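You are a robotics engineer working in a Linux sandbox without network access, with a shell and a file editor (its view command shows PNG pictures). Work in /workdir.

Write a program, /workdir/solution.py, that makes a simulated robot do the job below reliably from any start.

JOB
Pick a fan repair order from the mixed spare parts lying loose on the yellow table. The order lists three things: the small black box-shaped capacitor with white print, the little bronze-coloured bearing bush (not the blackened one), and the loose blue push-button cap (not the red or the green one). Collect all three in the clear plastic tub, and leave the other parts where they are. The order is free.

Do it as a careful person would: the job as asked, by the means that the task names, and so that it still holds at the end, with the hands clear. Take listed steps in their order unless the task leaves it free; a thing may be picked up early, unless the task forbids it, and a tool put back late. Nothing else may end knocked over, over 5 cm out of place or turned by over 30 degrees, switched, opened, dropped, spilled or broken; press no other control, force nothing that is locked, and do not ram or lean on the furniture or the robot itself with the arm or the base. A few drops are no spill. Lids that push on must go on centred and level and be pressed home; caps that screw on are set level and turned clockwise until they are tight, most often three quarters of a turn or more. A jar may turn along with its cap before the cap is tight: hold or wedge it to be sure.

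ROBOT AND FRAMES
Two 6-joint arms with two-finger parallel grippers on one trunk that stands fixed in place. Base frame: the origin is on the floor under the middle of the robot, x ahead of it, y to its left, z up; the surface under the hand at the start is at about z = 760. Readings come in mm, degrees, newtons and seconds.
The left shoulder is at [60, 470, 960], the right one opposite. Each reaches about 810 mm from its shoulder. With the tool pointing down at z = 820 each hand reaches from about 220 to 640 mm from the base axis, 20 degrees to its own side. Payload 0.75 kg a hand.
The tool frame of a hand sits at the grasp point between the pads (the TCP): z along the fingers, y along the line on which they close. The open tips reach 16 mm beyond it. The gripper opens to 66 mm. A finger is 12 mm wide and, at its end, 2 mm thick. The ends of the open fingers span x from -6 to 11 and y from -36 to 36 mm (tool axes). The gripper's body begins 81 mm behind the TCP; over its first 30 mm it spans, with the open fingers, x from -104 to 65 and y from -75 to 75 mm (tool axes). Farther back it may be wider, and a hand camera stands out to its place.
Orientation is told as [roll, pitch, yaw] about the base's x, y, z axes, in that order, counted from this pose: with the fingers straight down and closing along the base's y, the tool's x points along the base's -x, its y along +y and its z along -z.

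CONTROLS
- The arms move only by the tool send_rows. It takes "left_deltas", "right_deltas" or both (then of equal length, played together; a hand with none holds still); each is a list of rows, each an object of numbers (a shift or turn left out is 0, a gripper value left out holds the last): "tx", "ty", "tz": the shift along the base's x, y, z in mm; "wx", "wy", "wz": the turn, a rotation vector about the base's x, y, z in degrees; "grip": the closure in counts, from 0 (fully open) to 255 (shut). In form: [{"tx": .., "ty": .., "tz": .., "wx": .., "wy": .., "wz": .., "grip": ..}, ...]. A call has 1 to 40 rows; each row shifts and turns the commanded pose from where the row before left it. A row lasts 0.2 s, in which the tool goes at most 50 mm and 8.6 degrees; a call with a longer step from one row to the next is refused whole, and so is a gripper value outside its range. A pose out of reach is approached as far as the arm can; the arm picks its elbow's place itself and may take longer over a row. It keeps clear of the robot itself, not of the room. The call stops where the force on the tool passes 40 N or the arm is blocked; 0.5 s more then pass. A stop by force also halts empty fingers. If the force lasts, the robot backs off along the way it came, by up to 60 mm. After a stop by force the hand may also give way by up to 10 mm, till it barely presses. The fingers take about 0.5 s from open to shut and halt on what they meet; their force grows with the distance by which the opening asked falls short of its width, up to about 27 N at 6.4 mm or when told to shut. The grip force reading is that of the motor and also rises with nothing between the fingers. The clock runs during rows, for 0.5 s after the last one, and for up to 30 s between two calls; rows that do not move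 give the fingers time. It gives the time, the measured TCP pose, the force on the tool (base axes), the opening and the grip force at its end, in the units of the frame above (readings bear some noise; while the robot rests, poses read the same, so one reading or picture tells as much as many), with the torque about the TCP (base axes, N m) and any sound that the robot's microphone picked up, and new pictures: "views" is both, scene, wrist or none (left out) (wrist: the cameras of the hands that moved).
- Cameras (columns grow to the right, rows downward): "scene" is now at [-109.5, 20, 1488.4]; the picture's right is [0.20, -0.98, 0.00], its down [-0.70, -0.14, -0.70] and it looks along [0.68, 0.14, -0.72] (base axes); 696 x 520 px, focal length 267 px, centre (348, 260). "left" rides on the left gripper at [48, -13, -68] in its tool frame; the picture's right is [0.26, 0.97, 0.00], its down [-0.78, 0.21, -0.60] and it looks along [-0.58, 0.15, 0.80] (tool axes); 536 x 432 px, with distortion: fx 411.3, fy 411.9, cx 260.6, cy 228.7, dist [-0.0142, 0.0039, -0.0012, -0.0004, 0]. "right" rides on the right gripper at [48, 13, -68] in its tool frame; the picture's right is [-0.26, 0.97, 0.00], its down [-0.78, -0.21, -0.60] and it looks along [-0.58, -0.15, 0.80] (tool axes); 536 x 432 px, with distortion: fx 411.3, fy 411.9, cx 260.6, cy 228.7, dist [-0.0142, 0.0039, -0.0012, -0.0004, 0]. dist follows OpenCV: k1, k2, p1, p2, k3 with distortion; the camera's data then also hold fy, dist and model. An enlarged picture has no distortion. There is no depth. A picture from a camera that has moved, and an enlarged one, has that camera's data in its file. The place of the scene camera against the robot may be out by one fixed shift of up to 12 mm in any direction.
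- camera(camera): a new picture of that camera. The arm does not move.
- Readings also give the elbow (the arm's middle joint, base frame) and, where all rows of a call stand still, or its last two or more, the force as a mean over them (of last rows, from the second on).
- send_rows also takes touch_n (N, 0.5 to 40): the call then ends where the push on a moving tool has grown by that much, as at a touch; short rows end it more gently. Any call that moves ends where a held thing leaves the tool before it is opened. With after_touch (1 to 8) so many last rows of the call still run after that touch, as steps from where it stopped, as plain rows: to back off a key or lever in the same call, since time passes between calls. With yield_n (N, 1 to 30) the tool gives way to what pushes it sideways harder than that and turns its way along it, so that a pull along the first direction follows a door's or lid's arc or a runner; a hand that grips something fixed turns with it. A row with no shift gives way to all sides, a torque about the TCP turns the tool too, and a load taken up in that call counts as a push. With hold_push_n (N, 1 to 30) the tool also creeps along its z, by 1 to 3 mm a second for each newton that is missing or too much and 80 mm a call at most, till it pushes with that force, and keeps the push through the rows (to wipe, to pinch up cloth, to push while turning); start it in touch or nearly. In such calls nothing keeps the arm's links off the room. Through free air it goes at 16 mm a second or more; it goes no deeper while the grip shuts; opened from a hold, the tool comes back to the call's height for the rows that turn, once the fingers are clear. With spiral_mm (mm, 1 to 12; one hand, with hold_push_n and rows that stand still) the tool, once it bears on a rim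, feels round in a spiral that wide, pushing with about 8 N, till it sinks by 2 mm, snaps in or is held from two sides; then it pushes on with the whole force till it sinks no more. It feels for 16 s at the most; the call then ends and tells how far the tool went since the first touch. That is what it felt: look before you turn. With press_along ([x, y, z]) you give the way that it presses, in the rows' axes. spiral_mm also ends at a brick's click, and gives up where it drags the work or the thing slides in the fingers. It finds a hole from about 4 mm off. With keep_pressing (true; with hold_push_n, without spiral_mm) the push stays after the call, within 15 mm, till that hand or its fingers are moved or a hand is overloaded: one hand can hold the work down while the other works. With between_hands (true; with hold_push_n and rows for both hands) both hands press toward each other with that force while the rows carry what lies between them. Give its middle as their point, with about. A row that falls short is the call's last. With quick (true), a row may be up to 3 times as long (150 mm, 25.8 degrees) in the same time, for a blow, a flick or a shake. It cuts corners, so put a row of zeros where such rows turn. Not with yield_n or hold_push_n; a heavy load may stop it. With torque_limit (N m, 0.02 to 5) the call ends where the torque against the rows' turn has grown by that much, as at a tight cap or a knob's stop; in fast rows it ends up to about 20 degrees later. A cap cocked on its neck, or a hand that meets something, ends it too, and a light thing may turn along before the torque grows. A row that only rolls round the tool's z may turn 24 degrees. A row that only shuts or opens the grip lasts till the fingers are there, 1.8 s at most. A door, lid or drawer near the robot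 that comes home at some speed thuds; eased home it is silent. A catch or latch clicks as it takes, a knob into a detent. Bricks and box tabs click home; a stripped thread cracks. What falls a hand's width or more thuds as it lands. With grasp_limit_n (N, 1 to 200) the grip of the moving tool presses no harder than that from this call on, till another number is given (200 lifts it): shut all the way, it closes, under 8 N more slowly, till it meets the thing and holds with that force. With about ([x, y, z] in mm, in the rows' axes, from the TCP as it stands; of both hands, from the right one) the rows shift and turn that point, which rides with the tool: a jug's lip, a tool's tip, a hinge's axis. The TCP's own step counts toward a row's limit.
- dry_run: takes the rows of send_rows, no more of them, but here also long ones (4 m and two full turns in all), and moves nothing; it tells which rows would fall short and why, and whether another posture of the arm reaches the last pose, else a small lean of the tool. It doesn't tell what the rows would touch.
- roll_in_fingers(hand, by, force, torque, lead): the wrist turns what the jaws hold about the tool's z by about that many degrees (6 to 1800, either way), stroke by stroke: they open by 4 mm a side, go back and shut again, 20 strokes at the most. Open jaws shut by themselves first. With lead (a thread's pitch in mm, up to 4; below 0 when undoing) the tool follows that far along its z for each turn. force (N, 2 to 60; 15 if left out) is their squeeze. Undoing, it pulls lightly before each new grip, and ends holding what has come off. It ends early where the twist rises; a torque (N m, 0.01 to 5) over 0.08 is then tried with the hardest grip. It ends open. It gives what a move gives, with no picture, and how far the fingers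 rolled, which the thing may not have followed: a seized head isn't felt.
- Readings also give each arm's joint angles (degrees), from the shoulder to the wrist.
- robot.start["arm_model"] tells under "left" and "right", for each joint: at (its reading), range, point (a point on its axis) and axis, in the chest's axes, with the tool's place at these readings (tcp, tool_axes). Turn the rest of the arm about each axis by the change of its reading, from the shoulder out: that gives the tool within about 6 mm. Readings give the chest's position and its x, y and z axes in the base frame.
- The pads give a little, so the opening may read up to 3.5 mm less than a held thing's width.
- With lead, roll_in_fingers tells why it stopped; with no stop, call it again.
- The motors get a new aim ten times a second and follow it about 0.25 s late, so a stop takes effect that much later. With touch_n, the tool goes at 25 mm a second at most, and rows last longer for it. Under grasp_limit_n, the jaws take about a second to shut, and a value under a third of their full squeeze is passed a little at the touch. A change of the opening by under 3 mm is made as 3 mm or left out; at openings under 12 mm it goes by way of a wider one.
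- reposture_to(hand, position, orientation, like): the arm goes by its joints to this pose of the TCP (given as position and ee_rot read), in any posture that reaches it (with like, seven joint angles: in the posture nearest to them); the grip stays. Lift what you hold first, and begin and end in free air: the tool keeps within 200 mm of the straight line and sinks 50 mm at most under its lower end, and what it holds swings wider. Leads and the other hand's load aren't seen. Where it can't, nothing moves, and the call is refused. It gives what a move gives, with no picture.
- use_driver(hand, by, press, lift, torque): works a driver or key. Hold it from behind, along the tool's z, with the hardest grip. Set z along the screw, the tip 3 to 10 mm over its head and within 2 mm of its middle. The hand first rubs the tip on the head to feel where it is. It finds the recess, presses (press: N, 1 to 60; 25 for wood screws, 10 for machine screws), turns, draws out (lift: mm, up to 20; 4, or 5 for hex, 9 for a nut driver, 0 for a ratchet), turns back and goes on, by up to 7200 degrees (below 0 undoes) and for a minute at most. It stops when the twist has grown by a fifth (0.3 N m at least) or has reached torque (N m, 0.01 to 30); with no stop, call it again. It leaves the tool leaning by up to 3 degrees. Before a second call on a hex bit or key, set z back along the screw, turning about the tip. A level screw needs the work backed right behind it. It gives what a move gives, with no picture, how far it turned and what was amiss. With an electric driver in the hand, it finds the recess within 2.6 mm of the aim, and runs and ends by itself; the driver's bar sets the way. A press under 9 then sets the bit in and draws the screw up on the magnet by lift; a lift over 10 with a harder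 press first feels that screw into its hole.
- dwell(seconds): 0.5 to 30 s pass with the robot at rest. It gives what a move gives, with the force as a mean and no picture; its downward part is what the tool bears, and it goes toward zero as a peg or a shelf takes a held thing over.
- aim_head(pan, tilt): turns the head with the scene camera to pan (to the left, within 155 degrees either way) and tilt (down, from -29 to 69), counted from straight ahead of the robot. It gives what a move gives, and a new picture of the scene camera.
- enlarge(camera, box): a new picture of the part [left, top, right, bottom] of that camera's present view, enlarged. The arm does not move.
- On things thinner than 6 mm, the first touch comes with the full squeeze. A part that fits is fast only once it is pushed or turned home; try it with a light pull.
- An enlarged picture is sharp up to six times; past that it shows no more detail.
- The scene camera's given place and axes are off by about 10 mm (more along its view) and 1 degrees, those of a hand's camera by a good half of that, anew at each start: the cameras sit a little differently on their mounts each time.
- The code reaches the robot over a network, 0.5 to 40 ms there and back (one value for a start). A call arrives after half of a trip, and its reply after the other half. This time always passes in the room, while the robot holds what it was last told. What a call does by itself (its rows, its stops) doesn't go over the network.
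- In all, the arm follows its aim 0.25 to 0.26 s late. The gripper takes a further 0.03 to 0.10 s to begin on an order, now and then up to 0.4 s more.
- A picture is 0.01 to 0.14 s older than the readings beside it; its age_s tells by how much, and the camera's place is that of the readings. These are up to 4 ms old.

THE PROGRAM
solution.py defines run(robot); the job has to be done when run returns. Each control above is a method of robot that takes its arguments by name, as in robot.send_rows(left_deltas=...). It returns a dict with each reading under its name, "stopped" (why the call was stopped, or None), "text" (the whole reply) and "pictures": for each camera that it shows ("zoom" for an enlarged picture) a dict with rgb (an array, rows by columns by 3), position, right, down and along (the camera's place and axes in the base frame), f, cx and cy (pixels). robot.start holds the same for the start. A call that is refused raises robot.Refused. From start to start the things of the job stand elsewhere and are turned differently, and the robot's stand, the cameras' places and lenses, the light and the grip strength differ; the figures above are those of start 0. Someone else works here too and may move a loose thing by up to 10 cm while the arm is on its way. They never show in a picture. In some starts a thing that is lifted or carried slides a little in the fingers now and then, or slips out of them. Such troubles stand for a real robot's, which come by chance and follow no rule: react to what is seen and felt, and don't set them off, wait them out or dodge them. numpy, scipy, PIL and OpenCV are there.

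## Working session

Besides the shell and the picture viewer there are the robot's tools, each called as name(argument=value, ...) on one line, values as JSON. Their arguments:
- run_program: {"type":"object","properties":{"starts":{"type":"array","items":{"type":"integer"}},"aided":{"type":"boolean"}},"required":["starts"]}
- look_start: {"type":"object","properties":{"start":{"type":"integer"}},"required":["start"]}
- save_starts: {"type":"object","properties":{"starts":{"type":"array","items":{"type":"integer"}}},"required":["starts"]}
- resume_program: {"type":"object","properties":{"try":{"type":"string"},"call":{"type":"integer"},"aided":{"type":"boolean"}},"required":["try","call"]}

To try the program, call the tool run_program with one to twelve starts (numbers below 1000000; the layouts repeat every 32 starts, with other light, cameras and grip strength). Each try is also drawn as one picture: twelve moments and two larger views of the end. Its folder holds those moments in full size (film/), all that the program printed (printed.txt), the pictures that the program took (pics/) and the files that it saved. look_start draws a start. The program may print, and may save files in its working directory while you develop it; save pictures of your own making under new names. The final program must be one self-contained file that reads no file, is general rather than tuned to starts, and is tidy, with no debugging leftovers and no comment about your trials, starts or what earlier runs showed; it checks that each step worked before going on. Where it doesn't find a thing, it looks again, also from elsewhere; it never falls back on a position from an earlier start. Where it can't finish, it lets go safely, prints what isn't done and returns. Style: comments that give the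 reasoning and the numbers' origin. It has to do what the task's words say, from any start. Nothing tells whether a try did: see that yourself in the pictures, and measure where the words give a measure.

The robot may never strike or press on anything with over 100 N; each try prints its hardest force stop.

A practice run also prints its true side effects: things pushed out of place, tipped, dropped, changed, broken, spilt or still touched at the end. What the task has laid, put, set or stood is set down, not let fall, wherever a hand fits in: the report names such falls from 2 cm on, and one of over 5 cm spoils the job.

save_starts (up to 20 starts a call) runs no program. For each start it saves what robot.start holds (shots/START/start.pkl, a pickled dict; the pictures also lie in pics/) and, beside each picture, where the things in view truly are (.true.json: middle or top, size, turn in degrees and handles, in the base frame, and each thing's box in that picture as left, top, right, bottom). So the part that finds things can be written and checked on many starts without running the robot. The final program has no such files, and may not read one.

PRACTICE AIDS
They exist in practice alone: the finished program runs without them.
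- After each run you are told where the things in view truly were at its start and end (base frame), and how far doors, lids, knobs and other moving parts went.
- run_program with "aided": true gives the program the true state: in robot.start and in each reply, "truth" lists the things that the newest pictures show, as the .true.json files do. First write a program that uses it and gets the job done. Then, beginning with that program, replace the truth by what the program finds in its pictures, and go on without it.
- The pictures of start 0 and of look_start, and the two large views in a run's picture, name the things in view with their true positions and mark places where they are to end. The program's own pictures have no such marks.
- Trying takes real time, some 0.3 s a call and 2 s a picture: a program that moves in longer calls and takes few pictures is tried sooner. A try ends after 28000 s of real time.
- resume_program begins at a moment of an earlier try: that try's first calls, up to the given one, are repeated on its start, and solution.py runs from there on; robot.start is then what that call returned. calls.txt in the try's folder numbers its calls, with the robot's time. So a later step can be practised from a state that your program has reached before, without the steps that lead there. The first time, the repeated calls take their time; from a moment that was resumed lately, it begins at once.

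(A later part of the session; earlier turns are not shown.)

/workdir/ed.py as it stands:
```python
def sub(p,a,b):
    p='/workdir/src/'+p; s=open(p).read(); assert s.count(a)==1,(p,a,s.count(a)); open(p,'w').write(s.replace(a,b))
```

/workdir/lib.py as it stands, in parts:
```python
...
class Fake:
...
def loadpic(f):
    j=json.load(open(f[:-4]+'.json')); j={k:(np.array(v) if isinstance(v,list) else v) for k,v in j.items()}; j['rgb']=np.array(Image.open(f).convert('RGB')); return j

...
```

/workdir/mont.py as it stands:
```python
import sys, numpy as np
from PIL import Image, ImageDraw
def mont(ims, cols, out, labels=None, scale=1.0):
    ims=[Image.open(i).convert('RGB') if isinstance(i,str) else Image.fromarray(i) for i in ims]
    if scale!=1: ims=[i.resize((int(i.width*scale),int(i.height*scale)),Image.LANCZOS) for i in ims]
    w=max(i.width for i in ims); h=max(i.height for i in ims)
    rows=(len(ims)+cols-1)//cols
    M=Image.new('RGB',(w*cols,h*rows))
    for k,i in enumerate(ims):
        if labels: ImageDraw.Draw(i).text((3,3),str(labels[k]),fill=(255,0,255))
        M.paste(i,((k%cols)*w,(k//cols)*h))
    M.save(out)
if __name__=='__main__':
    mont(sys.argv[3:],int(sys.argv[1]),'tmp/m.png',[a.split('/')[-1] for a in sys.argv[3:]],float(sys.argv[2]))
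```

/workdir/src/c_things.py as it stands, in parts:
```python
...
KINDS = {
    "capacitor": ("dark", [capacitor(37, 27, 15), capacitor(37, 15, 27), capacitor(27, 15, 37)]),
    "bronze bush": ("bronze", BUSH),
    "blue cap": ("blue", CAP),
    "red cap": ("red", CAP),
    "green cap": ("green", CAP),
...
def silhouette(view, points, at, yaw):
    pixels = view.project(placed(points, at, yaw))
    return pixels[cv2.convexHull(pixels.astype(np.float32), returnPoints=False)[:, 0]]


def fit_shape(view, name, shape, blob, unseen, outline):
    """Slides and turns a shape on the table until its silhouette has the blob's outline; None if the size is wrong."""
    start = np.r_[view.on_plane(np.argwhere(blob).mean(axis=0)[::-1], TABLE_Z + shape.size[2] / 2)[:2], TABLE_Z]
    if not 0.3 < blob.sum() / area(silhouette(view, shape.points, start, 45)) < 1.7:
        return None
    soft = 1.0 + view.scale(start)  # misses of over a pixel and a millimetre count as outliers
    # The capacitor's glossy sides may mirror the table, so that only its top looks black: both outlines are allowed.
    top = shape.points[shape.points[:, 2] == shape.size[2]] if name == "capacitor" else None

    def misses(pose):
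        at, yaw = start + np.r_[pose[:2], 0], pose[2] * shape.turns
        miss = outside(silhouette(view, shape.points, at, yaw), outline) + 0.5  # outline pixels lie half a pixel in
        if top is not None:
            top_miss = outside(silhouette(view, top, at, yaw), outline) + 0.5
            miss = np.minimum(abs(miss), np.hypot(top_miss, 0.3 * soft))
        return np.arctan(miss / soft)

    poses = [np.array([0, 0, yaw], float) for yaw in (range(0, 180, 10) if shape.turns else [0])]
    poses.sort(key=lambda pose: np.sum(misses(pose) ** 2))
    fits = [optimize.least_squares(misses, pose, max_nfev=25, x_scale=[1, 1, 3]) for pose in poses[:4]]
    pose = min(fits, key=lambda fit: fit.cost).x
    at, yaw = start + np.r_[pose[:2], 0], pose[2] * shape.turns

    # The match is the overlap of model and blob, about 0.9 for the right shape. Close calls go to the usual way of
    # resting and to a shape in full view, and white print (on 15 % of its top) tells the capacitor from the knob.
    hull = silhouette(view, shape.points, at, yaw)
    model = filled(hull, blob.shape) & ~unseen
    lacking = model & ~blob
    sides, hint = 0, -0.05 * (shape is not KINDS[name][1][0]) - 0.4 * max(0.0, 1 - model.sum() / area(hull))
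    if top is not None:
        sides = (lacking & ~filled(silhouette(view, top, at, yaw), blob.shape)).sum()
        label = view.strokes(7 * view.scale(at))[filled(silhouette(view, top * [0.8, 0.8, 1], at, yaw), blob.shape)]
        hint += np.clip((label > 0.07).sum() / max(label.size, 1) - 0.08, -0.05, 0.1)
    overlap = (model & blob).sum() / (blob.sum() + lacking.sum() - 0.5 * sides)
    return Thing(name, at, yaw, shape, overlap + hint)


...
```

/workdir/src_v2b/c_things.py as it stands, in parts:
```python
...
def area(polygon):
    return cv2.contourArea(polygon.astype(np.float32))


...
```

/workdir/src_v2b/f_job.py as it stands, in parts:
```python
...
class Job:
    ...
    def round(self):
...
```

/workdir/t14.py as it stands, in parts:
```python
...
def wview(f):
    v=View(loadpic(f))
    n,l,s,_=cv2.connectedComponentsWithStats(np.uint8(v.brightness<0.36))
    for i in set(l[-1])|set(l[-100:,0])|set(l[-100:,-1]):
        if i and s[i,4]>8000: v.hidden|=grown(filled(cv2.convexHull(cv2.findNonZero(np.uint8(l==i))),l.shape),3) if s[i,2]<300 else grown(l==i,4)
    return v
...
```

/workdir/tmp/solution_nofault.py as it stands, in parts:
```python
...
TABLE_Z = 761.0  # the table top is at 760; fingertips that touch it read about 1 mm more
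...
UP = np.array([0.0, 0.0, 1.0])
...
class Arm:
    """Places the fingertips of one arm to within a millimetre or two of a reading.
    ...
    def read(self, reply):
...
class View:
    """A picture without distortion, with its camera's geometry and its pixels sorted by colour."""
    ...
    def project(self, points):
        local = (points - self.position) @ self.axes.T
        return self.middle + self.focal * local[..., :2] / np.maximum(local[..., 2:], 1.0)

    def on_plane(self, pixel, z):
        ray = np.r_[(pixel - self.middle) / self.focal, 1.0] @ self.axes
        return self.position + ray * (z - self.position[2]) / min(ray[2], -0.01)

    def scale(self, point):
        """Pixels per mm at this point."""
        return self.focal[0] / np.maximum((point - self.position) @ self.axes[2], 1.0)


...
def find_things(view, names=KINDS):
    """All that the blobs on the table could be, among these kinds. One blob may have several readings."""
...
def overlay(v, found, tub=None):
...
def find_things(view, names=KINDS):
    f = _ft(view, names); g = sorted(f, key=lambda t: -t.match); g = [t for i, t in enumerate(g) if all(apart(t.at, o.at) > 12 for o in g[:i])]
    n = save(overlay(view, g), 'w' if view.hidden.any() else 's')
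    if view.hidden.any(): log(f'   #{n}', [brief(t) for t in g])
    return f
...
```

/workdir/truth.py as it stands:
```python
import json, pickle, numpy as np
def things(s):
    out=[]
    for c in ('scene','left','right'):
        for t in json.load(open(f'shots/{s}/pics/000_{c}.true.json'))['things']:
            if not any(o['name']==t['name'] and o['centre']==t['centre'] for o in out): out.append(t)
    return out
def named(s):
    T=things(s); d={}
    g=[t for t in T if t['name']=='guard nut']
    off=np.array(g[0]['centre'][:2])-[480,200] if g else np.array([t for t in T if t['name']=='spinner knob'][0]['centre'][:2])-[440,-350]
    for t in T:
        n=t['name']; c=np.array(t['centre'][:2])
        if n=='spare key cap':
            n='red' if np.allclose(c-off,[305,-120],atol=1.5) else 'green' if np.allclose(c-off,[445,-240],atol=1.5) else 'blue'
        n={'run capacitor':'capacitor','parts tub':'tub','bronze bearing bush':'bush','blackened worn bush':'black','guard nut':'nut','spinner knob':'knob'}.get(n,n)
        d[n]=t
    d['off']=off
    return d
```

```bash
cd /workdir && grep -v '^      \. ' runs/015_start3/log.txt | cut -c1-260 | sed -n 1,110p; cat runs/015_start3/printed.txt | head -30
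```

```text
  calib left [ 52.5 -13.8 -74.5] 1.0
  calib right [ 54.4  11.3 -66.4] 0.95
== make_way
 l jump [330. 400. 990.] -> None [330.2 398.8 982.8] err [ 0.2 -1.2 -7.2] w66.0 sq0.1 F [12.5 -4.8  3.8]
 l open_to 66 -> None [329.8 399.2 982.4] err  w66.0 sq0.0 F [12.6 -4.9  3.6]
 r jump [ 330. -400.  990.] -> None [ 330.7 -398.4  983.2] err [ 0.7  1.6 -6.8] w66.0 sq0.2 F [14.7  4.3  4.2]
 r open_to 66 -> None [ 330.1 -399.3  982.8] err  w66.0 sq0.1 F [13.5  4.6  4. ]
== survey
   rec #3 ['capacit [ 286.3 -158.1] y152 m1.03', 'blue ca [293.6 -20.5] y0 m0.97', 'knob [ 363.6 -394.5] y0 m0.92', 'guard n [411.3 147.2] y0 m0.92', 'red cap [ 236.2 -167.7] y0 m0.91', 'green c [ 371.  -286.8] y0 m0.91', 'bronze  [336.4 172.5] y0 m0.87', 'bla
== pick capacitor
  plan left c69 at [ 401.5 -152.6  761. ] yaw -86 lean 50 open 44 room 2.8 loose 50.0
  plan right c5 at [ 399.9 -176.5  761. ] yaw 16 lean 0 open 44 room 12.3 loose 50.0
  plan None
  plan right c20 at [ 286.3 -158.1  761. ] yaw 152 lean 0 open 61 room 10.6 loose 50.0
 r go [ 312.9 -172.   886. ] 152.3 0 -> None [ 313.3 -172.5  885.9] err [ 0.4 -0.5 -0.1] w66.0 sq0.0 F [ -8.4 -11.7   0.5]
 r go [ 303.6 -167.1  851. ] 152.3 0 -> None [ 303.5 -166.7  852.3] err [-0.1  0.4  1.3] w66.0 sq0.1 F [2.6 2.6 7. ]
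   #4 ['capacit [ 301.7 -157.8] y154 m1.01', 'red cap [ 245.  -165.6] y0 m0.72']
  plan right c19 at [ 286.3 -158.1  761. ] yaw 154 lean 0 open 61 room 12.3 loose 50.0
 r open_to 61.0 -> None [ 302.5 -166.6  850.7] err  w61.0 sq0.0 F [2.3 2.  6.2]
 r go [ 309.8 -161.7  816. ] 154.4 0 -> None [ 309.1 -161.3  816.8] err [-0.6  0.4  0.8] w61.0 sq0.0 F [ -8.6 -10.5   2.2]
   #5 ['capacit [ 303.5 -159.5] y155 m1.02']
   rec #6 ['blue ca [293.6 -20.6] y0 m0.97', 'knob [ 363.6 -394.4] y0 m0.92', 'red cap [ 236.  -167.7] y0 m0.90', 'tub [ 392. -158.] y175 m0.54']
 r go [ 303.5 -159.5  786. ] 154.4 0 -> None [ 304.2 -160.3  786.8] err [ 0.6 -0.8  0.8] w61.0 sq0.1 F [2.7 3.1 6.5]
   #7 ['capacit [ 305.  -160.9] y155 m0.99']
 r align [ 305.  -160.9  761. ] -> None [ 304.6 -160.7  786.5] err [-0.5  0.2 25.5] w61.0 sq0.1 F [-0.4  0.5  0.8]
 r lower [ 305.  -160.9  747. ] -> True [ 306.3 -159.5  761.1] err [ 1.3  1.4 14.1] w60.6 sq0.2 F [-6.4 -9.5  1. ]
   #8 ['capacit [ 306.3 -162.1] y155 m0.96']
  STAT touch capacitor z 761.1 lean -0 off [-1.1  2.4] m0.96
  STAT width capacitor 26.4
 r go [ 306.4 -158.4  819. ] 154.0 -0.2 -> None [ 308.  -157.6  817.5] err [ 1.5  0.7 -1.5] w26.4 sq12.2 F [ -1.   -2.1 -10.4]
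== deliver
  plan left c63 at [ 393.6 -152.   761. ] yaw -87 lean 50 open 35 room 3.1 loose 50.0
  plan right c3 at [ 391.3 -183.9  761. ] yaw 41 lean 0 open 35 room 11.9 loose 50.0
 r go [ 343.7 -167.8  823. ] 114.4 -0.2 -> None [ 342.9 -167.   822.4] err [-0.7  0.8 -0.5] w26.4 sq12.8 F [-12.  -12.1   0.4]
FAULT drop capacitor [ 342.9 -167.   822.4]
  STAT release capacitor z 822.4 lean -0 plan z 761 
 r open_to 31.4 -> None [ 343.4 -166.5  822. ] err  w31.2 sq0.2 F [-11.3 -11.    1.3]
!! TROUBLE deliver injected slip
== make_way
 r jump [ 341.3 -169.8  854.8] 114.1 -1.1 -> None [ 339.2 -173.4  840.2] err [ -2.1  -3.7 -14.6] w0.0 sq0.0 F [12.8 12.7 -3.2]
 r go [ 336.5 -241.4  931. ] 114.0 -1.8 -> None [ 336.6 -241.3  930. ] err [ 0.2  0.1 -1. ] w0.0 sq0.1 F [11.8 11.5 -1.3]
 r go [ 330. -400.  990.] 0 0 -> None [ 329.5 -399.8  990.2] err [-0.5  0.2  0.2] w0.0 sq0.1 F [14.1  4.4  1.3]
 r jump [ 330. -400.  990.] -> None [ 329.5 -400.2  989.7] err [-0.5 -0.2 -0.3] w0.0 sq0.0 F [-1.8  0.7  2. ]
 r open_to 66 -> None [ 329.3 -400.3  988.9] err  w66.0 sq0.0 F [-4.8 -0.5 -0.6]
== survey
   rec #11 ['blue ca [293.6 -20.5] y0 m0.96', 'knob [ 363.6 -394.4] y0 m0.92', 'guard n [411.4 147.3] y0 m0.92', 'green c [ 371.  -286.7] y0 m0.91', 'red cap [ 236.2 -167.6] y0 m0.91', 'bronze  [336.3 172.6] y0 m0.87', 'blacken [258.3 129.6] y0 m0.75', 'capaci
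== pick capacitor
  plan left c69 at [ 401.5 -152.6  761. ] yaw -86 lean 50 open 44 room 2.8 loose 50.0
  plan right c5 at [ 399.9 -176.5  761. ] yaw 16 lean 0 open 44 room 12.3 loose 50.0
  plan left c21 at [ 287.7 -137.3  761. ] yaw -32 lean 35 open 33 room 10.3 loose 50.0
  plan right c3 at [ 284.7 -135.4  761. ] yaw -32 lean 0 open 33 room 12.0 loose 50.0
 r go [ 277.8 -122.5  886. ] -31.6 0 -> None [ 276.6 -125.   885. ] err [-1.2 -2.5 -1. ] w66.0 sq0.0 F [ -7.7 -13.1   0.5]
 r go [ 286.8 -128.1  851. ] -31.6 0 -> None [ 286.2 -128.7  850.3] err [-0.6 -0.6 -0.7] w66.0 sq0.0 F [0.9 3.2 7.2]
   #12 ['red cap [ 249.1 -168.7] y0 m0.93', 'green c [ 382.  -280.2] y125 m0.89 ODD', 'blacken [ 380.9 -367. ] y0 m0.69', 'capacit [ 304.  -142.1] y143 m0.58 ODD']
!! TROUBLE pick the capacitor is not where it was
== make_way
 r go [ 299.3 -210.1  931. ] -31.4 -0.1 -> None [ 299.8 -210.   931.4] err [0.5 0.1 0.4] w66.0 sq0.2 F [10.3 12.1 -1.6]
 r go [ 330. -400.  990.] 0 0 -> None [ 330.2 -398.9  989.4] err [ 0.2  1.1 -0.6] w66.0 sq0.0 F [  0.    2.1 -10.5]
 r jump [ 330. -400.  990.] -> None [ 330.6 -399.8  989.4] err [ 0.6  0.2 -0.6] w66.0 sq0.1 F [ 1.7 -0.9  2.2]
 r open_to 66 -> None [ 330.4 -399.8  989.3] err  w66.0 sq0.1 F [ 0.8 -0.7  2.4]
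== survey
   rec #15 ['blue ca [293.6 -20.5] y0 m0.97', 'knob [ 363.5 -394.2] y0 m0.92', 'green c [ 371.1 -286.7] y0 m0.92', 'guard n [411.1 147.2] y0 m0.91', 'red cap [ 236.2 -167.7] y0 m0.91', 'bronze  [336.3 172.5] y0 m0.87', 'blacken [258.6 129.5] y0 m0.75', 'capaci
== pick capacitor
  plan left c59 at [ 394.1 -144.   761. ] yaw -86 lean 40 open 34 room 4.9 loose 50.0
  plan right c3 at [ 395.2 -128.1  761. ] yaw 71 lean 0 open 34 room 11.5 loose 50.0
  plan left c18 at [ 285.8 -139.5  761. ] yaw -37 lean 35 open 33 room 11.5 loose 50.0
  plan right c3 at [ 283.  -137.4  761. ] yaw 143 lean 0 open 33 room 14.8 loose 50.0
 r go [ 325.8 -158.1  886. ] 143.5 0 -> None [ 325.7 -158.4  886.3] err [-0.1 -0.3  0.3] w66.0 sq0.1 F [ -9.  -13.   -0.9]
 r go [ 317.4 -151.8  851. ] 143.5 0 -> None [ 317.4 -152.9  853. ] err [ 0.1 -1.1  2. ] w66.0 sq0.1 F [2.6 2.6 6.6]
   #16 ['capacit [ 298.1 -136.6] y143 m0.69 ODD', 'red cap [ 245.6 -165.6] y0 m0.56']
!! TROUBLE pick the capacitor is not where it was
== make_way
 r go [ 321.2 -227.   931. ] 143.3 0.2 -> None [ 320.5 -226.3  930.7] err [-0.7  0.8 -0.3] w66.0 sq0.1 F [11.  11.3 -1.5]
 r go [ 330. -400.  990.] 0 0 -> None [ 329.9 -400.5  990.8] err [-0.1 -0.5  0.8] w66.0 sq0.1 F [  0.5   1.3 -10. ]
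 r jump [ 330. -400.  990.] -> None [ 329.9 -400.7  991.1] err [-0.1 -0.7  1.1] w66.0 sq0.0 F [ 1.4 -0.6  7.1]
 r open_to 66 -> None [ 329.8 -400.7  990.8] err  w66.0 sq0.0 F [ 0.7 -1.2  6.9]
== survey
   rec #19 ['blue ca [293.6 -20.5] y0 m0.97', 'knob [ 363.6 -394.5] y0 m0.92', 'guard n [411.2 147.2] y0 m0.92', 'green c [ 371.3 -286.8] y0 m0.91', 'red cap [ 236.2 -167.7] y0 m0.91', 'bronze  [336.4 172.5] y0 m0.86', 'blacken [258.4 129.5] y0 m0.76', 'tub [ 
== search
 r go [ 374.  -195.7  931. ] 41.1 0.0 -> None [ 374.9 -195.9  930.7] err [ 0.9 -0.2 -0.3] w66.0 sq0.1 F [-12.3 -12.   -4.1]
   #20 []
   tub [ 407. -156.  761.] y177 m0.55 #21
   rec #21 ['tub [ 407. -156.] y177 m0.55']
 r go [276.  -73.9 931. ] 61.4 0.0 -> None [277.9 -74.3 930.5] err [ 1.8 -0.4 -0.5] w66.0 sq0.1 F [ -8.9 -16.9  -4.4]
   #22 ['bronze  [341.4 183.4] y0 m0.93', 'guard n [417.1 155.2] y0 m0.90', 'blue ca [300.9 -15.5] y0 m0.90']
   tub [ 401. -153.  761.] y177 m0.69 #23
   rec #23 ['bronze  [341.4 183.4] y0 m0.93', 'guard n [417.1 155.2] y0 m0.90', 'blue ca [300.9 -15.5] y0 m0.90', 'tub [ 401. -153.] y177 m0.69']
 r go [397.8 -68.3 931. ] 49.9 0.0 -> None [396.5 -68.8 928.7] err [-1.3 -0.5 -2.3] w66.0 sq0.0 F [-17.1 -20.2  -5.5]
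   #24 []
   tub [ 408. -152.  761.] y177 m0.53 #25
   rec #25 ['tub [ 408. -152.] y177 m0.53']
 r go [ 457.8 -119.9  931. ] 41.3 23.3 -> None [ 457.9 -118.6  931.5] err [0.1 1.3 0.5] w66.0 sq0.1 F [16.5 14.4  0.6]
   #26 ['capacit [ 825.6 -202.2] y102 m0.59', 'capacit [837.1 373.4] y180 m0.58']
   tub [ 435. -162.  761.] y13 m0.03 #27
   rec #27 []
 r go [ 262.4 -292.9  931. ] 41.2 0.0 -> None [ 264.  -291.2  930.8] err [ 1.7  1.7 -0.2] w66.0 sq0.1 F [10.6  9.6 -1.5]
   #28 ['green c [ 383.2 -281.6] y0 m0.91', 'knob [ 375.7 -389.2] y0 m0.88', 'red cap [ 246.6 -157.6] y0 m0.85', 'capacit [ 365.2 -382.3] y37 m0.68 ODD']
   tub [ 407. -157.  761.] y174 m0.58 #29
   rec #29 ['green c [ 383.2 -281.6] y0 m0.91', 'knob [ 375.7 -389.2] y0 m0.88', 'red cap [ 246.6 -157.6] y0 m0.85', 'tub [ 407. -157.] y174 m0.58']
 r go [ 386.5 -284.7  931. ] 29.6 0.0 -> None [ 387.  -285.4  931.4] err [ 0.5 -0.7  0.4] w66.0 sq0.0 F [-12.9  -7.   -3.8]
   #30 ['green c [ 389.3 -280.7] y0 m0.93']
   tub [ 407. -154.  761.] y-3 m0.54 #31
   rec #31 ['green c [ 389.3 -280.7] y0 m0.93', 'tub [ 407. -154.] y-3 m0.54']
 r go [ 513.9 -279.4  931. ] 22.8 0.0 -> None [ 513.8 -281.   929.5] err [-0.1 -1.6 -1.5] w66.0 sq0.1 F [-20.   -8.2  -4.2]
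   #32 ['guard n [ 888.8 -314.2] y0 m0.77']
   tub [ 640. -436.  761.] y100 m0.20 #33
   rec #33 ['guard n [ 888.8 -314.2] y0 m0.77']
 r go [ 278.2 -497.3  931. ] -7.1 -8.0 -> None [ 276.6 -497.2  931.1] err [-1.6  0.1  0.1] w66.0 sq0.1 F [13.8 -1.5 -0.4]
   #34 []
   tub [ 600. -464.  761.] y171 m0.21 #35
Looking again: injected slip
Looking again: the capacitor is not where it was
Looking again: the capacitor is not where it was
Looking again: injected slip
Looking again: injected slip
Looking again: neither hand can get at the capacitor
Looking again: neither hand can get at the capacitor
Looking again: the capacitor is not where it was
Looking again: neither hand can get at the capacitor
Looking again: cannot see the capacitor
Looking again: the capacitor is not where it was
Looking again: cannot see the capacitor
Looking again: cannot see the capacitor
Looking again: cannot see the capacitor
Looking again: the capacitor is not where it was
Looking again: cannot see the capacitor
Looking again: cannot see the capacitor
Looking again: cannot see the capacitor
Not done. Not seen in the tub: capacitor
```

```bash
cd /workdir && cat ov.py lib.py t14.py t15.py t16.py; ls runs/015_start3 | head -80
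```

```text
import sys,glob
from mont import mont
# ov.py run_start cols scale n n n  (or run_start:n)
d=sys.argv[1]; F=[]
for a in sys.argv[4:]:
    dd,a=a.split(':') if ':' in a else (d,a)
    lo,hi=(a.split('-')*2)[:2]
    for n in range(int(lo),int(hi)+1): F+=glob.glob(f'runs/{dd}/o{n:03d}_*.jpg')
mont(F,int(sys.argv[2]),'tmp/m.png',[f[5:] for f in F],float(sys.argv[3]))
import glob
DEBUG=False; DEBUG_IM=[]
for _f in sorted(glob.glob('/workdir/src/[a-h]_*.py')): exec(compile(open(_f).read(),_f,'exec'))
np.set_printoptions(precision=1,suppress=True,linewidth=200)
import pickle,json,time,sys
from mont import mont
from truth import named
def overlay(v,found,tub=None):
    im=np.clip(v.rgb,0,255).astype(np.uint8).copy()
    im[v.hidden]=im[v.hidden]//2+np.array([0,0,80],np.uint8)
    for t in [t for i,t in enumerate(found) if all(np.hypot(*(t.at-o.at)[:2])>12 for o in found[:i])]:
        h=silhouette(v,t.shape.points,t.at,t.yaw); cv2.polylines(im,[np.round(h*16).astype(np.int32)],True,(255,0,255),1,cv2.LINE_AA,4)
        cv2.putText(im,f'{t.name[:7]} {t.match:.2f} ',tuple((h.max(0)+[-30,12]).astype(int).tolist()),0,.42,(255,255,255),1,cv2.LINE_AA)
    if tub is not None:
        for p in v.project(placed(np.vstack(TUB_LINES),tub.at,tub.yaw))[::3]: cv2.circle(im,tuple(p.round().astype(int).tolist()),1,(255,0,0),-1)
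        cv2.putText(im,f'tub {tub.match:.2f} {tub.at[2]-760:.0f}',(5,30),0,.5,(255,255,255),1,cv2.LINE_AA)
    return im
class Fake:
    def __init__(s,start): s.start=start
    def camera(s,camera): return s.next
from PIL import Image
def loadpic(f):
    j=json.load(open(f[:-4]+'.json')); j={k:(np.array(v) if isinstance(v,list) else v) for k,v in j.items()}; j['rgb']=np.array(Image.open(f).convert('RGB')); return j

def loadview(f):
    d=pickle.load(open(f,'rb')); v=View.__new__(View); v.rgb=np.float32(cv2.imdecode(d['png'],1)); v.hidden=np.unpackbits(d['hidden']).reshape(v.rgb.shape[:2])>0
    for k in ('position','axes','focal','middle'): setattr(v,k,d[k])
    v.sort_colours(); return v,d
exec(open('lib.py').read())
from multiprocessing import Pool
def wview(f):
    v=View(loadpic(f))
    n,l,s,_=cv2.connectedComponentsWithStats(np.uint8(v.brightness<0.36))
    for i in set(l[-1])|set(l[-100:,0])|set(l[-100:,-1]):
        if i and s[i,4]>8000: v.hidden|=grown(filled(cv2.convexHull(cv2.findNonZero(np.uint8(l==i))),l.shape),3) if s[i,2]<300 else grown(l==i,4)
    return v
def one(f):
    v=wview(f); T=[t for t in find_things(v,['capacitor']) if t.shape is KINDS['capacitor'][1][0]]
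    t=max(T,key=lambda t:t.match,default=None)
    return f,t and (t.at,t.yaw,t.match)
if __name__=='__main__':
    F=[]
    for d in sorted(glob.glob('runs/009_*')+glob.glob('runs/01[01]_*')):
        W=[f for f in sorted(glob.glob(d+'/pics/*_left.png')+glob.glob(d+'/pics/*_right.png')) if not f.split('/')[-1].startswith('000')]
        F+=W[:4]
    R=Pool(4).map(one,F); pickle.dump(R,open(sys.argv[1],'wb'))
    for f,r in R:
        if not r or r[2]<0.9: print(f,r and round(r[2],2))
    print(len(R))
exec(open('t14.py').read().split("if __name__")[0])
ims=[];N=[]
for f in sys.argv[1:]:
    v=wview('runs/'+f+'.png'); T=sorted(find_things(v,['capacitor']),key=lambda t:-t.match)
    ims.append(overlay(v,T[:1])); N.append(f)
    m=np.zeros(v.rgb.shape,np.uint8); m[v.table]=(90,90,0); m[v.masks['dark']]=(0,0,200); m[(v.pale>0.18)&(v.brightness>0.45)]=255; m[v.hidden]=50
    ims.append(m); N.append('')
mont(ims,4,'tmp/m.png',N,.8)
exec(open('lib.py').read())
from multiprocessing import Pool
def one(f):
    v=View(loadpic(f)); return f,{k:(t.at,t.yaw,t.match) for k,t in told_apart(find_things(v)).items()}
if __name__=='__main__':
    F=[f for d in sorted(glob.glob('runs/009_*')+glob.glob('runs/01[01]_*')) for Z in [sorted(glob.glob(d+'/pics/*zoom.png'))] for f in Z[:4]+Z[-3:]]
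    R=dict(Pool(2).map(one,F)); pickle.dump(R,open(sys.argv[1],'wb'))
    if len(sys.argv)>2:
        O=pickle.load(open(sys.argv[2],'rb'))
        for f in R:
            for k in {*R[f],*O[f]}:
                a,b=O[f].get(k),R[f].get(k)
                if not a or not b or np.linalg.norm(a[0]-b[0])>2 or abs(a[2]-b[2])>.04: print(f,k,a and (a[0][:2],round(a[2],2)),b and (b[0][:2],round(b[2],2)))
calls.txt
film
film.png
log.txt
o001_s.jpg
o002_s.jpg
o003_s.jpg
o004_w.jpg
o005_w.jpg
o006_s.jpg
o007_w.jpg
o008_w.jpg
o009_s.jpg
o010_s.jpg
o011_s.jpg
o012_w.jpg
o013_s.jpg
o014_s.jpg
o015_s.jpg
o016_w.jpg
o017_s.jpg
o018_s.jpg
o019_s.jpg
o020_w.jpg
o021_t.jpg
o022_w.jpg
o023_t.jpg
o024_w.jpg
o025_t.jpg
o026_w.jpg
o027_t.jpg
o028_w.jpg
o029_t.jpg
o030_w.jpg
o031_t.jpg
o032_w.jpg
o033_t.jpg
o034_w.jpg
o035_t.jpg
o036_w.jpg
o037_t.jpg
o038_w.jpg
o039_t.jpg
o040_w.jpg
o041_t.jpg
o042_w.jpg
o043_t.jpg
o044_w.jpg
o045_t.jpg
o046_w.jpg
o047_w.jpg
o048_s.jpg
o049_w.jpg
o050_w.jpg
o051_s.jpg
o052_s.jpg
o053_s.jpg
o054_w.jpg
o055_t.jpg
o056_w.jpg
o057_t.jpg
o058_w.jpg
o059_t.jpg
o060_w.jpg
o061_t.jpg
o062_w.jpg
o063_t.jpg
o064_w.jpg
o065_t.jpg
o066_w.jpg
o067_t.jpg
o068_w.jpg
o069_t.jpg
o070_w.jpg
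o071_t.jpg
o072_w.jpg
o073_t.jpg
o074_w.jpg
o075_t.jpg
o076_w.jpg
```

```bash
cd /workdir && python3 ov.py 015_start3 3 1.0 10 12 16 && echo ok
```

```text
ok
```

View /workdir/tmp/m.png

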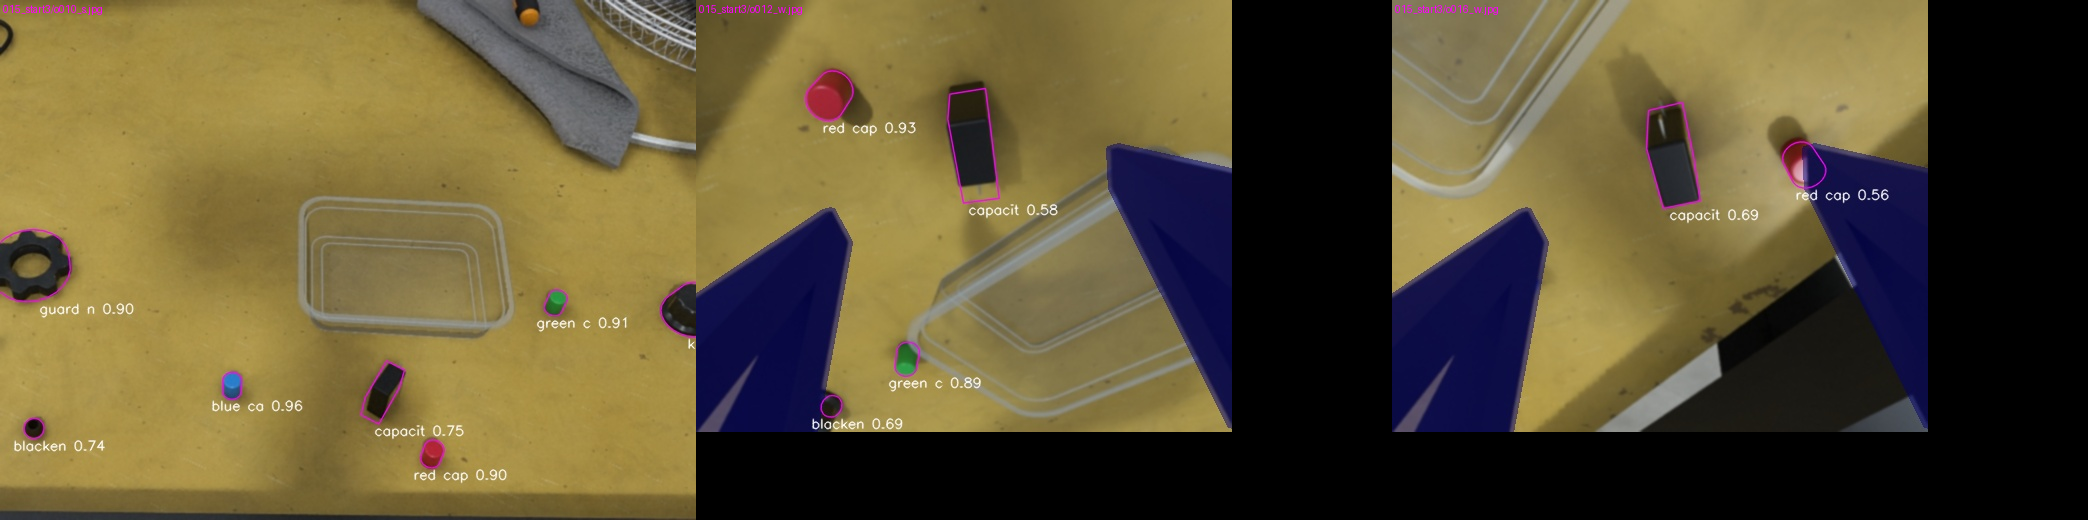

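```bash
cd /workdir && ls runs/015_start3/pics | head -40 | tr '\n' ' '
```

```text
000_left.json 000_left.png 000_right.json 000_right.png 000_scene.json 000_scene.png 001_scene.json 001_scene.png 006_zoom.json 006_zoom.png 007_zoom.json 007_zoom.png 008_zoom.json 008_zoom.png 013_right.json 013_right.png 016_right.json 016_right.png 017_zoom.json 017_zoom.png 019_right.json 019_right.png 036_right.json 036_right.png 052_zoom.json 052_zoom.png 053_zoom.json 053_zoom.png 054_zoom.json 054_zoom.png 058_right.json 058_right.png 064_zoom.json 064_zoom.png 065_zoom.json 065_zoom.png 066_zoom.json 066_zoom.png 070_right.json 070_right.png 
```

```bash
cd /workdir && cat > t18.py <<'EOF'
exec(open('t14.py').read().split("if __name__")[0])
ims=[];N=[]
for f in sys.argv[1:]:
    v=(View(loadpic('runs/'+f+'.png')) if 'zoom' in f else wview('runs/'+f+'.png')); T=sorted(find_things(v,['capacitor']),key=lambda t:-t.match)
    print(f,[(t.shape.size,t.at[:2],round(t.yaw),round(t.match,2)) for t in T[:4]])
    if not T: continue
    c=v.project(T[0].at+15*UP).astype(int); r=int(35*v.scale(T[0].at))
    m=np.zeros(v.rgb.shape,np.uint8); m[v.table]=(90,90,0); m[v.masks['dark']]=(0,0,200); m[v.masks['bronze']]=(200,100,0); m[(v.pale>0.18)&(v.brightness>0.45)]=255; m[v.hidden]=50
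    for im in (np.uint8(np.clip(v.rgb,0,255)),overlay(v,T[:1]),m):
        im=cv2.copyMakeBorder(im,r,r,r,r,0)[c[1]:c[1]+2*r,c[0]:c[0]+2*r]
        ims.append(cv2.resize(im,(330,330))); N.append(f[-12:])
mont(ims,6,'tmp/m.png',N,1)
EOF
python3 t18.py 015_start3/pics/053_zoom 015_start3/pics/065_zoom 015_start3/pics/058_right 015_start3/pics/070_right
```

```text
015_start3/pics/053_zoom [(array([37., 27., 15.]), array([ 366. , -390.5]), 145, np.float64(0.78)), (array([37., 15., 27.]), array([ 284.6, -135.4]), 149, np.float64(0.75)), (array([27., 15., 37.]), array([ 283.8, -135.2]), 147, np.float64(0.74)), (array([27., 15., 37.]), array([ 356.6, -385.3]), 28, np.float64(0.74))]
015_start3/pics/065_zoom [(array([37., 27., 15.]), array([ 365.9, -390.2]), 148, np.float64(0.78)), (array([27., 15., 37.]), array([ 283. , -137.4]), 143, np.float64(0.78)), (array([27., 15., 37.]), array([ 356.5, -385.3]), 207, np.float64(0.74)), (array([37., 15., 27.]), array([ 288.5, -139.2]), 148, np.float64(0.72))]
015_start3/pics/058_right [(array([37., 15., 27.]), array([ 313. , -142.8]), 143, np.float64(0.58)), (array([27., 15., 37.]), array([ 317.1, -146.3]), 142, np.float64(0.57))]
015_start3/pics/070_right [(array([27., 15., 37.]), array([ 292. , -132.5]), 143, np.float64(0.71)), (array([37., 15., 27.]), array([ 289. , -128.4]), 143, np.float64(0.66))]
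```

View /workdir/tmp/m.png

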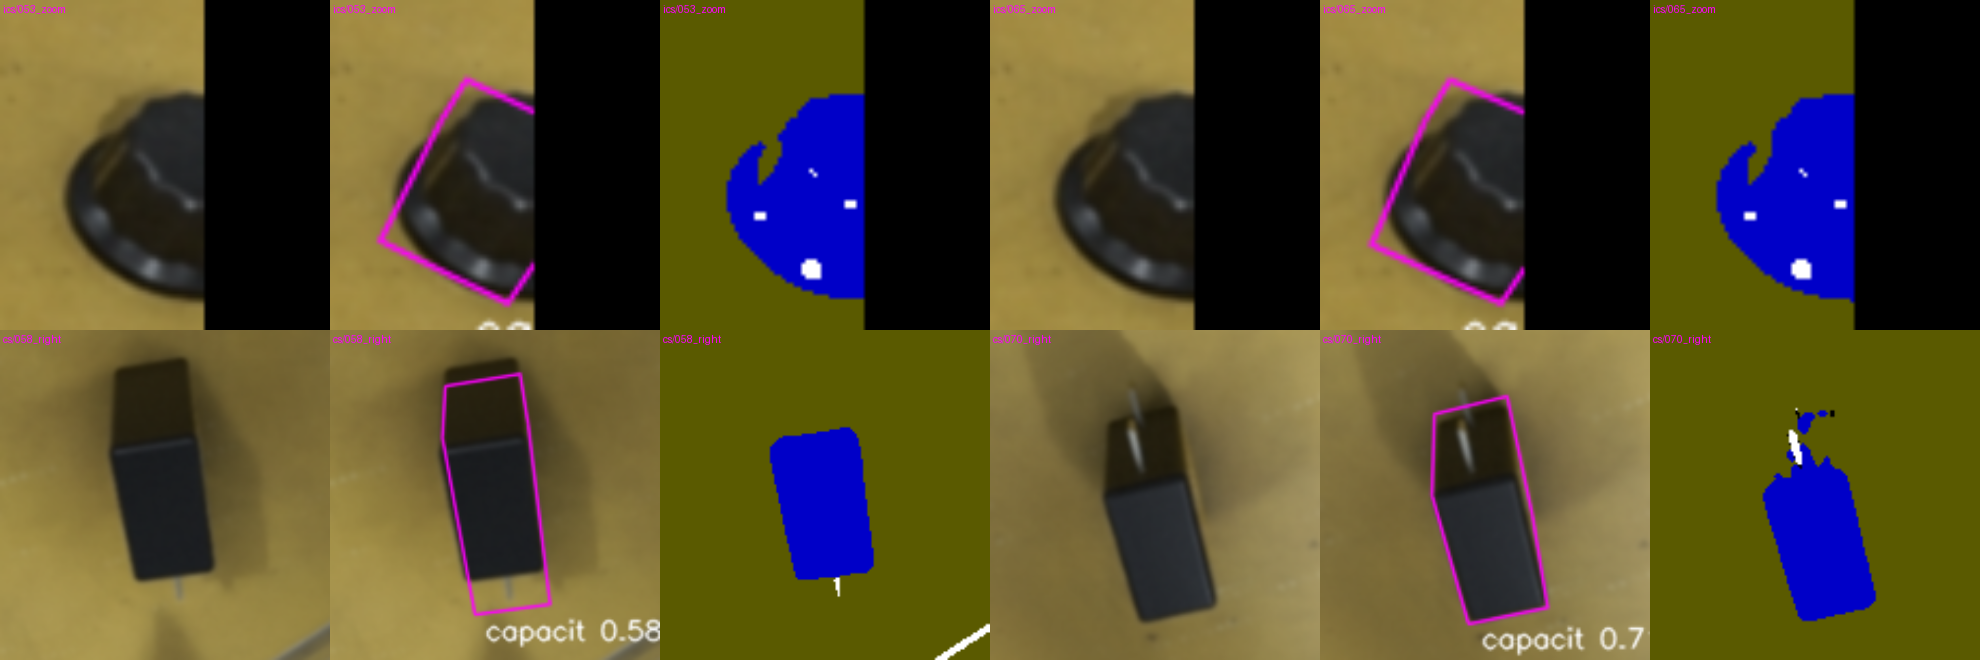

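```bash
cd /workdir && cp -r src src_v3a && python3 - <<'EOF'
from ed import sub
sub('c_things.py','''    start = np.r_[view.on_plane(np.argwhere(blob).mean(axis=0)[::-1], TABLE_Z + shape.size[2] / 2)[:2], TABLE_Z]
    if not 0.3 < blob.sum() / area(silhouette(view, shape.points, start, 45)) < 1.7:
        return None
    soft = 1.0 + view.scale(start)  # misses of over a pixel and a millimetre count as outliers
    # The capacitor's glossy sides may mirror the table, so that only its top looks black: both outlines are allowed.
    top = shape.points[shape.points[:, 2] == shape.size[2]] if name == "capacitor" else None

    def misses(pose):
        at, yaw = start + np.r_[pose[:2], 0], pose[2] * shape.turns
''','''    # The capacitor's glossy sides may mirror the table, so that only its top looks black: both outlines are allowed.
    top = shape.points[shape.points[:, 2] == shape.size[2]] if name == "capacitor" else None
    middle = np.argwhere(blob).mean(axis=0)[::-1]
    starts = [np.r_[view.on_plane(middle, TABLE_Z + share * shape.size[2])[:2], TABLE_Z]
              for share in ((0.5,) if top is None else (0.5, 1.0))]
    if not 0.25 < blob.sum() / area(silhouette(view, shape.points, starts[0], 45)) < 1.7:
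        return None
    soft = 1.0 + view.scale(starts[0])  # misses of over a pixel and a millimetre count as outliers

    def misses(pose):
        at, yaw = np.r_[pose[:2], TABLE_Z], pose[2] * shape.turns
''')
sub('c_things.py','''    poses = [np.array([0, 0, yaw], float) for yaw in (range(0, 180, 10) if shape.turns else [0])]
''','''    poses = [np.r_[start[:2], yaw] for start in starts for yaw in (range(0, 180, 10) if shape.turns else [0])]
''')
sub('c_things.py','''    pose = min(fits, key=lambda fit: fit.cost).x
    at, yaw = start + np.r_[pose[:2], 0], pose[2] * shape.turns
''','''    pose = min(fits, key=lambda fit: fit.cost).x
    at, yaw = np.r_[pose[:2], TABLE_Z], pose[2] * shape.turns
''')
sub('c_things.py','''    lacking = model & ~blob
''','''    if KINDS[name][0] == "dark":
        blob = blob | model & (view.brightness < 0.45)  # a side that mirrors the table is still darker than a shadow
    lacking = model & ~blob
''')
EOF
python3 t18.py 015_start3/pics/058_right 015_start3/pics/070_right 015_start3/pics/053_zoom 015_start3/pics/065_zoom
```

```text
015_start3/pics/058_right [(array([27., 15., 37.]), array([ 305.9, -137.7]), 143, np.float64(0.86)), (array([37., 15., 27.]), array([ 313. , -142.8]), 143, np.float64(0.72))]
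015_start3/pics/070_right [(array([27., 15., 37.]), array([ 292. , -132.5]), 143, np.float64(0.84)), (array([37., 15., 27.]), array([ 291.4, -130.3]), 143, np.float64(0.8)), (array([37., 27., 15.]), array([ 282.4, -128.8]), 143, np.float64(0.57))]
015_start3/pics/053_zoom [(array([37., 27., 15.]), array([ 366. , -390.5]), 145, np.float64(0.79)), (array([37., 15., 27.]), array([ 284.6, -135.4]), 149, np.float64(0.75)), (array([27., 15., 37.]), array([ 283.8, -135.2]), 147, np.float64(0.75)), (array([27., 15., 37.]), array([ 356.6, -385.3]), 28, np.float64(0.74))]
015_start3/pics/065_zoom [(array([37., 27., 15.]), array([ 365.9, -390.2]), 148, np.float64(0.79)), (array([27., 15., 37.]), array([ 283. , -137.4]), 143, np.float64(0.79)), (array([27., 15., 37.]), array([ 356.5, -385.3]), 207, np.float64(0.74)), (array([37., 15., 27.]), array([ 288.5, -139.2]), 148, np.float64(0.72))]
```

```bash
cd /workdir && sed -i "s/^    print(f,\[(t.shape.size/    T=[t for t in T if t.at[1]>-300]\n    print(f,[(t.shape.size/" t18.py && python3 t18.py 015_start3/pics/053_zoom 015_start3/pics/065_zoom 015_start3/pics/058_right 015_start3/pics/070_right; cat runs/015_start3/pics/053_zoom.json | head -50 | tr -d '\n '
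```

```text
015_start3/pics/053_zoom [(array([37., 15., 27.]), array([ 284.6, -135.4]), 149, np.float64(0.75)), (array([27., 15., 37.]), array([ 283.8, -135.2]), 147, np.float64(0.75))]
015_start3/pics/065_zoom [(array([27., 15., 37.]), array([ 283. , -137.4]), 143, np.float64(0.79)), (array([37., 15., 27.]), array([ 288.5, -139.2]), 148, np.float64(0.72))]
015_start3/pics/058_right [(array([27., 15., 37.]), array([ 305.9, -137.7]), 143, np.float64(0.86)), (array([37., 15., 27.]), array([ 313. , -142.8]), 143, np.float64(0.72))]
015_start3/pics/070_right [(array([27., 15., 37.]), array([ 292. , -132.5]), 143, np.float64(0.84)), (array([37., 15., 27.]), array([ 291.4, -130.3]), 143, np.float64(0.8)), (array([37., 27., 15.]), array([ 282.4, -128.8]), 143, np.float64(0.57))]
{"position":[-115.1,-0.0,1478.2],"right":[-0.0003,-1.0,0.0],"down":[-0.7874,0.0002,-0.6164],"along":[0.6164,-0.0002,-0.7874],"f":1048.2,"cx":205.1,"cy":236.2,"age_s":0.029}
```

View /workdir/tmp/m.png

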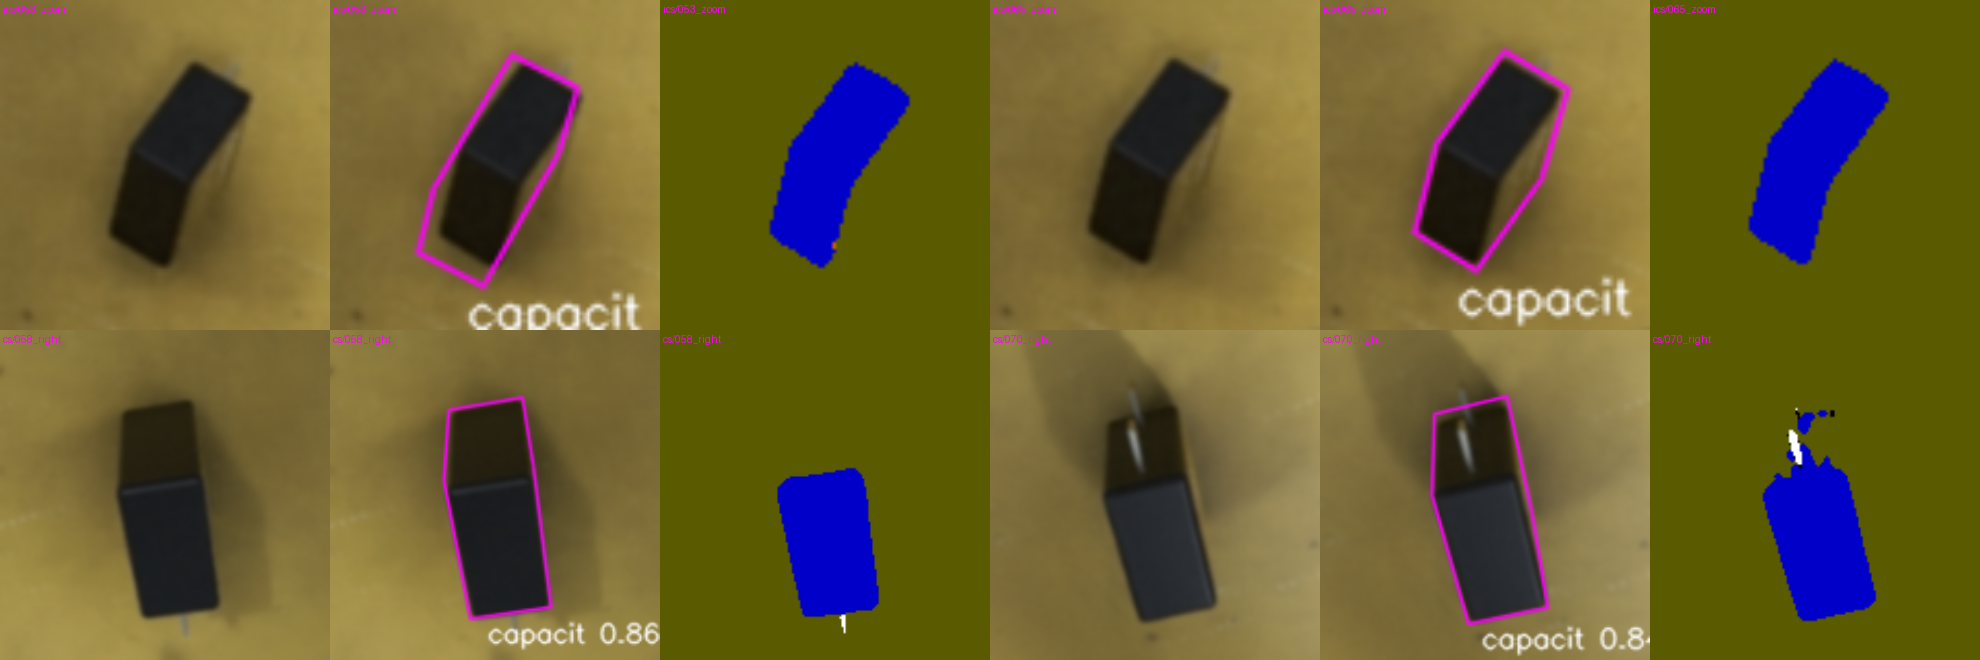

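```bash
cd /workdir && python3 - <<'EOF'
exec(open('lib.py').read())
f=sorted(glob.glob('shots/*/start.pkl'))[0]
s=pickle.load(open(f,'rb'))
for side in ('left','right'):
    a=Arm(Fake(s),side); P=a.model['point']
    print(P, np.linalg.norm(P[3]-P[1]), np.linalg.norm(P[5]-P[3]), a.shoulder, np.linalg.norm(a.tip-a.chest-P[5]), (a.chest+P[5]-a.tip)@a.rot)
    print(a.model['range'])
EOF
grep -h "STAT tubshift" runs/01[0-5]_*/log.txt | awk '{gsub(/[\[\]]/,""); print sqrt($3*$3+$4*$4)}' | sort -n | awk '{a[NR]=$1} END {print NR, a[int(NR*.5)], a[int(NR*.9)], a[int(NR*.99)], a[NR]}'
```

```text
[[ 60.  470.  -48. ]
 [ 60.  470.    0. ]
 [ 60.  470.    0. ]
 [160.6 336.8 256.3]
 [281.2 177.2 256.3]
 [341.5  97.4 256.3]
 [340.6  98.7 151.6]] 305.86318837022543 300.061943604983 [ 60.1 469.9 960. ] 215.4449762072664 [  -3.    -0.1 -215.4]
[[-175.  175.]
 [-104.   70.]
 [   0.    0.]
 [   2.  178.]
 [-175.  175.]
 [-105.  126.]
 [-175.  175.]]
[[  60.  -470.   -48.1]
 [  60.  -470.     0. ]
 [  60.  -470.     0. ]
 [ 138.5 -372.6  279.1]
 [ 263.7 -217.3  265.1]
 [ 326.3 -139.6  258.1]
 [ 325.5 -140.5  153.4]] 305.85261156315147 299.998066660437 [  60.1 -470.1  960. ] 215.23588366176995 [  -3.1   -0.1 -215.2]
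[[-175.  175.]
 [-104.   70.]
 [   0.    0.]
 [   2.  178.]
 [-175.  175.]
 [-105.  126.]
 [-175.  175.]]
116 6.18466 14.7733 18.3098 22.5
```

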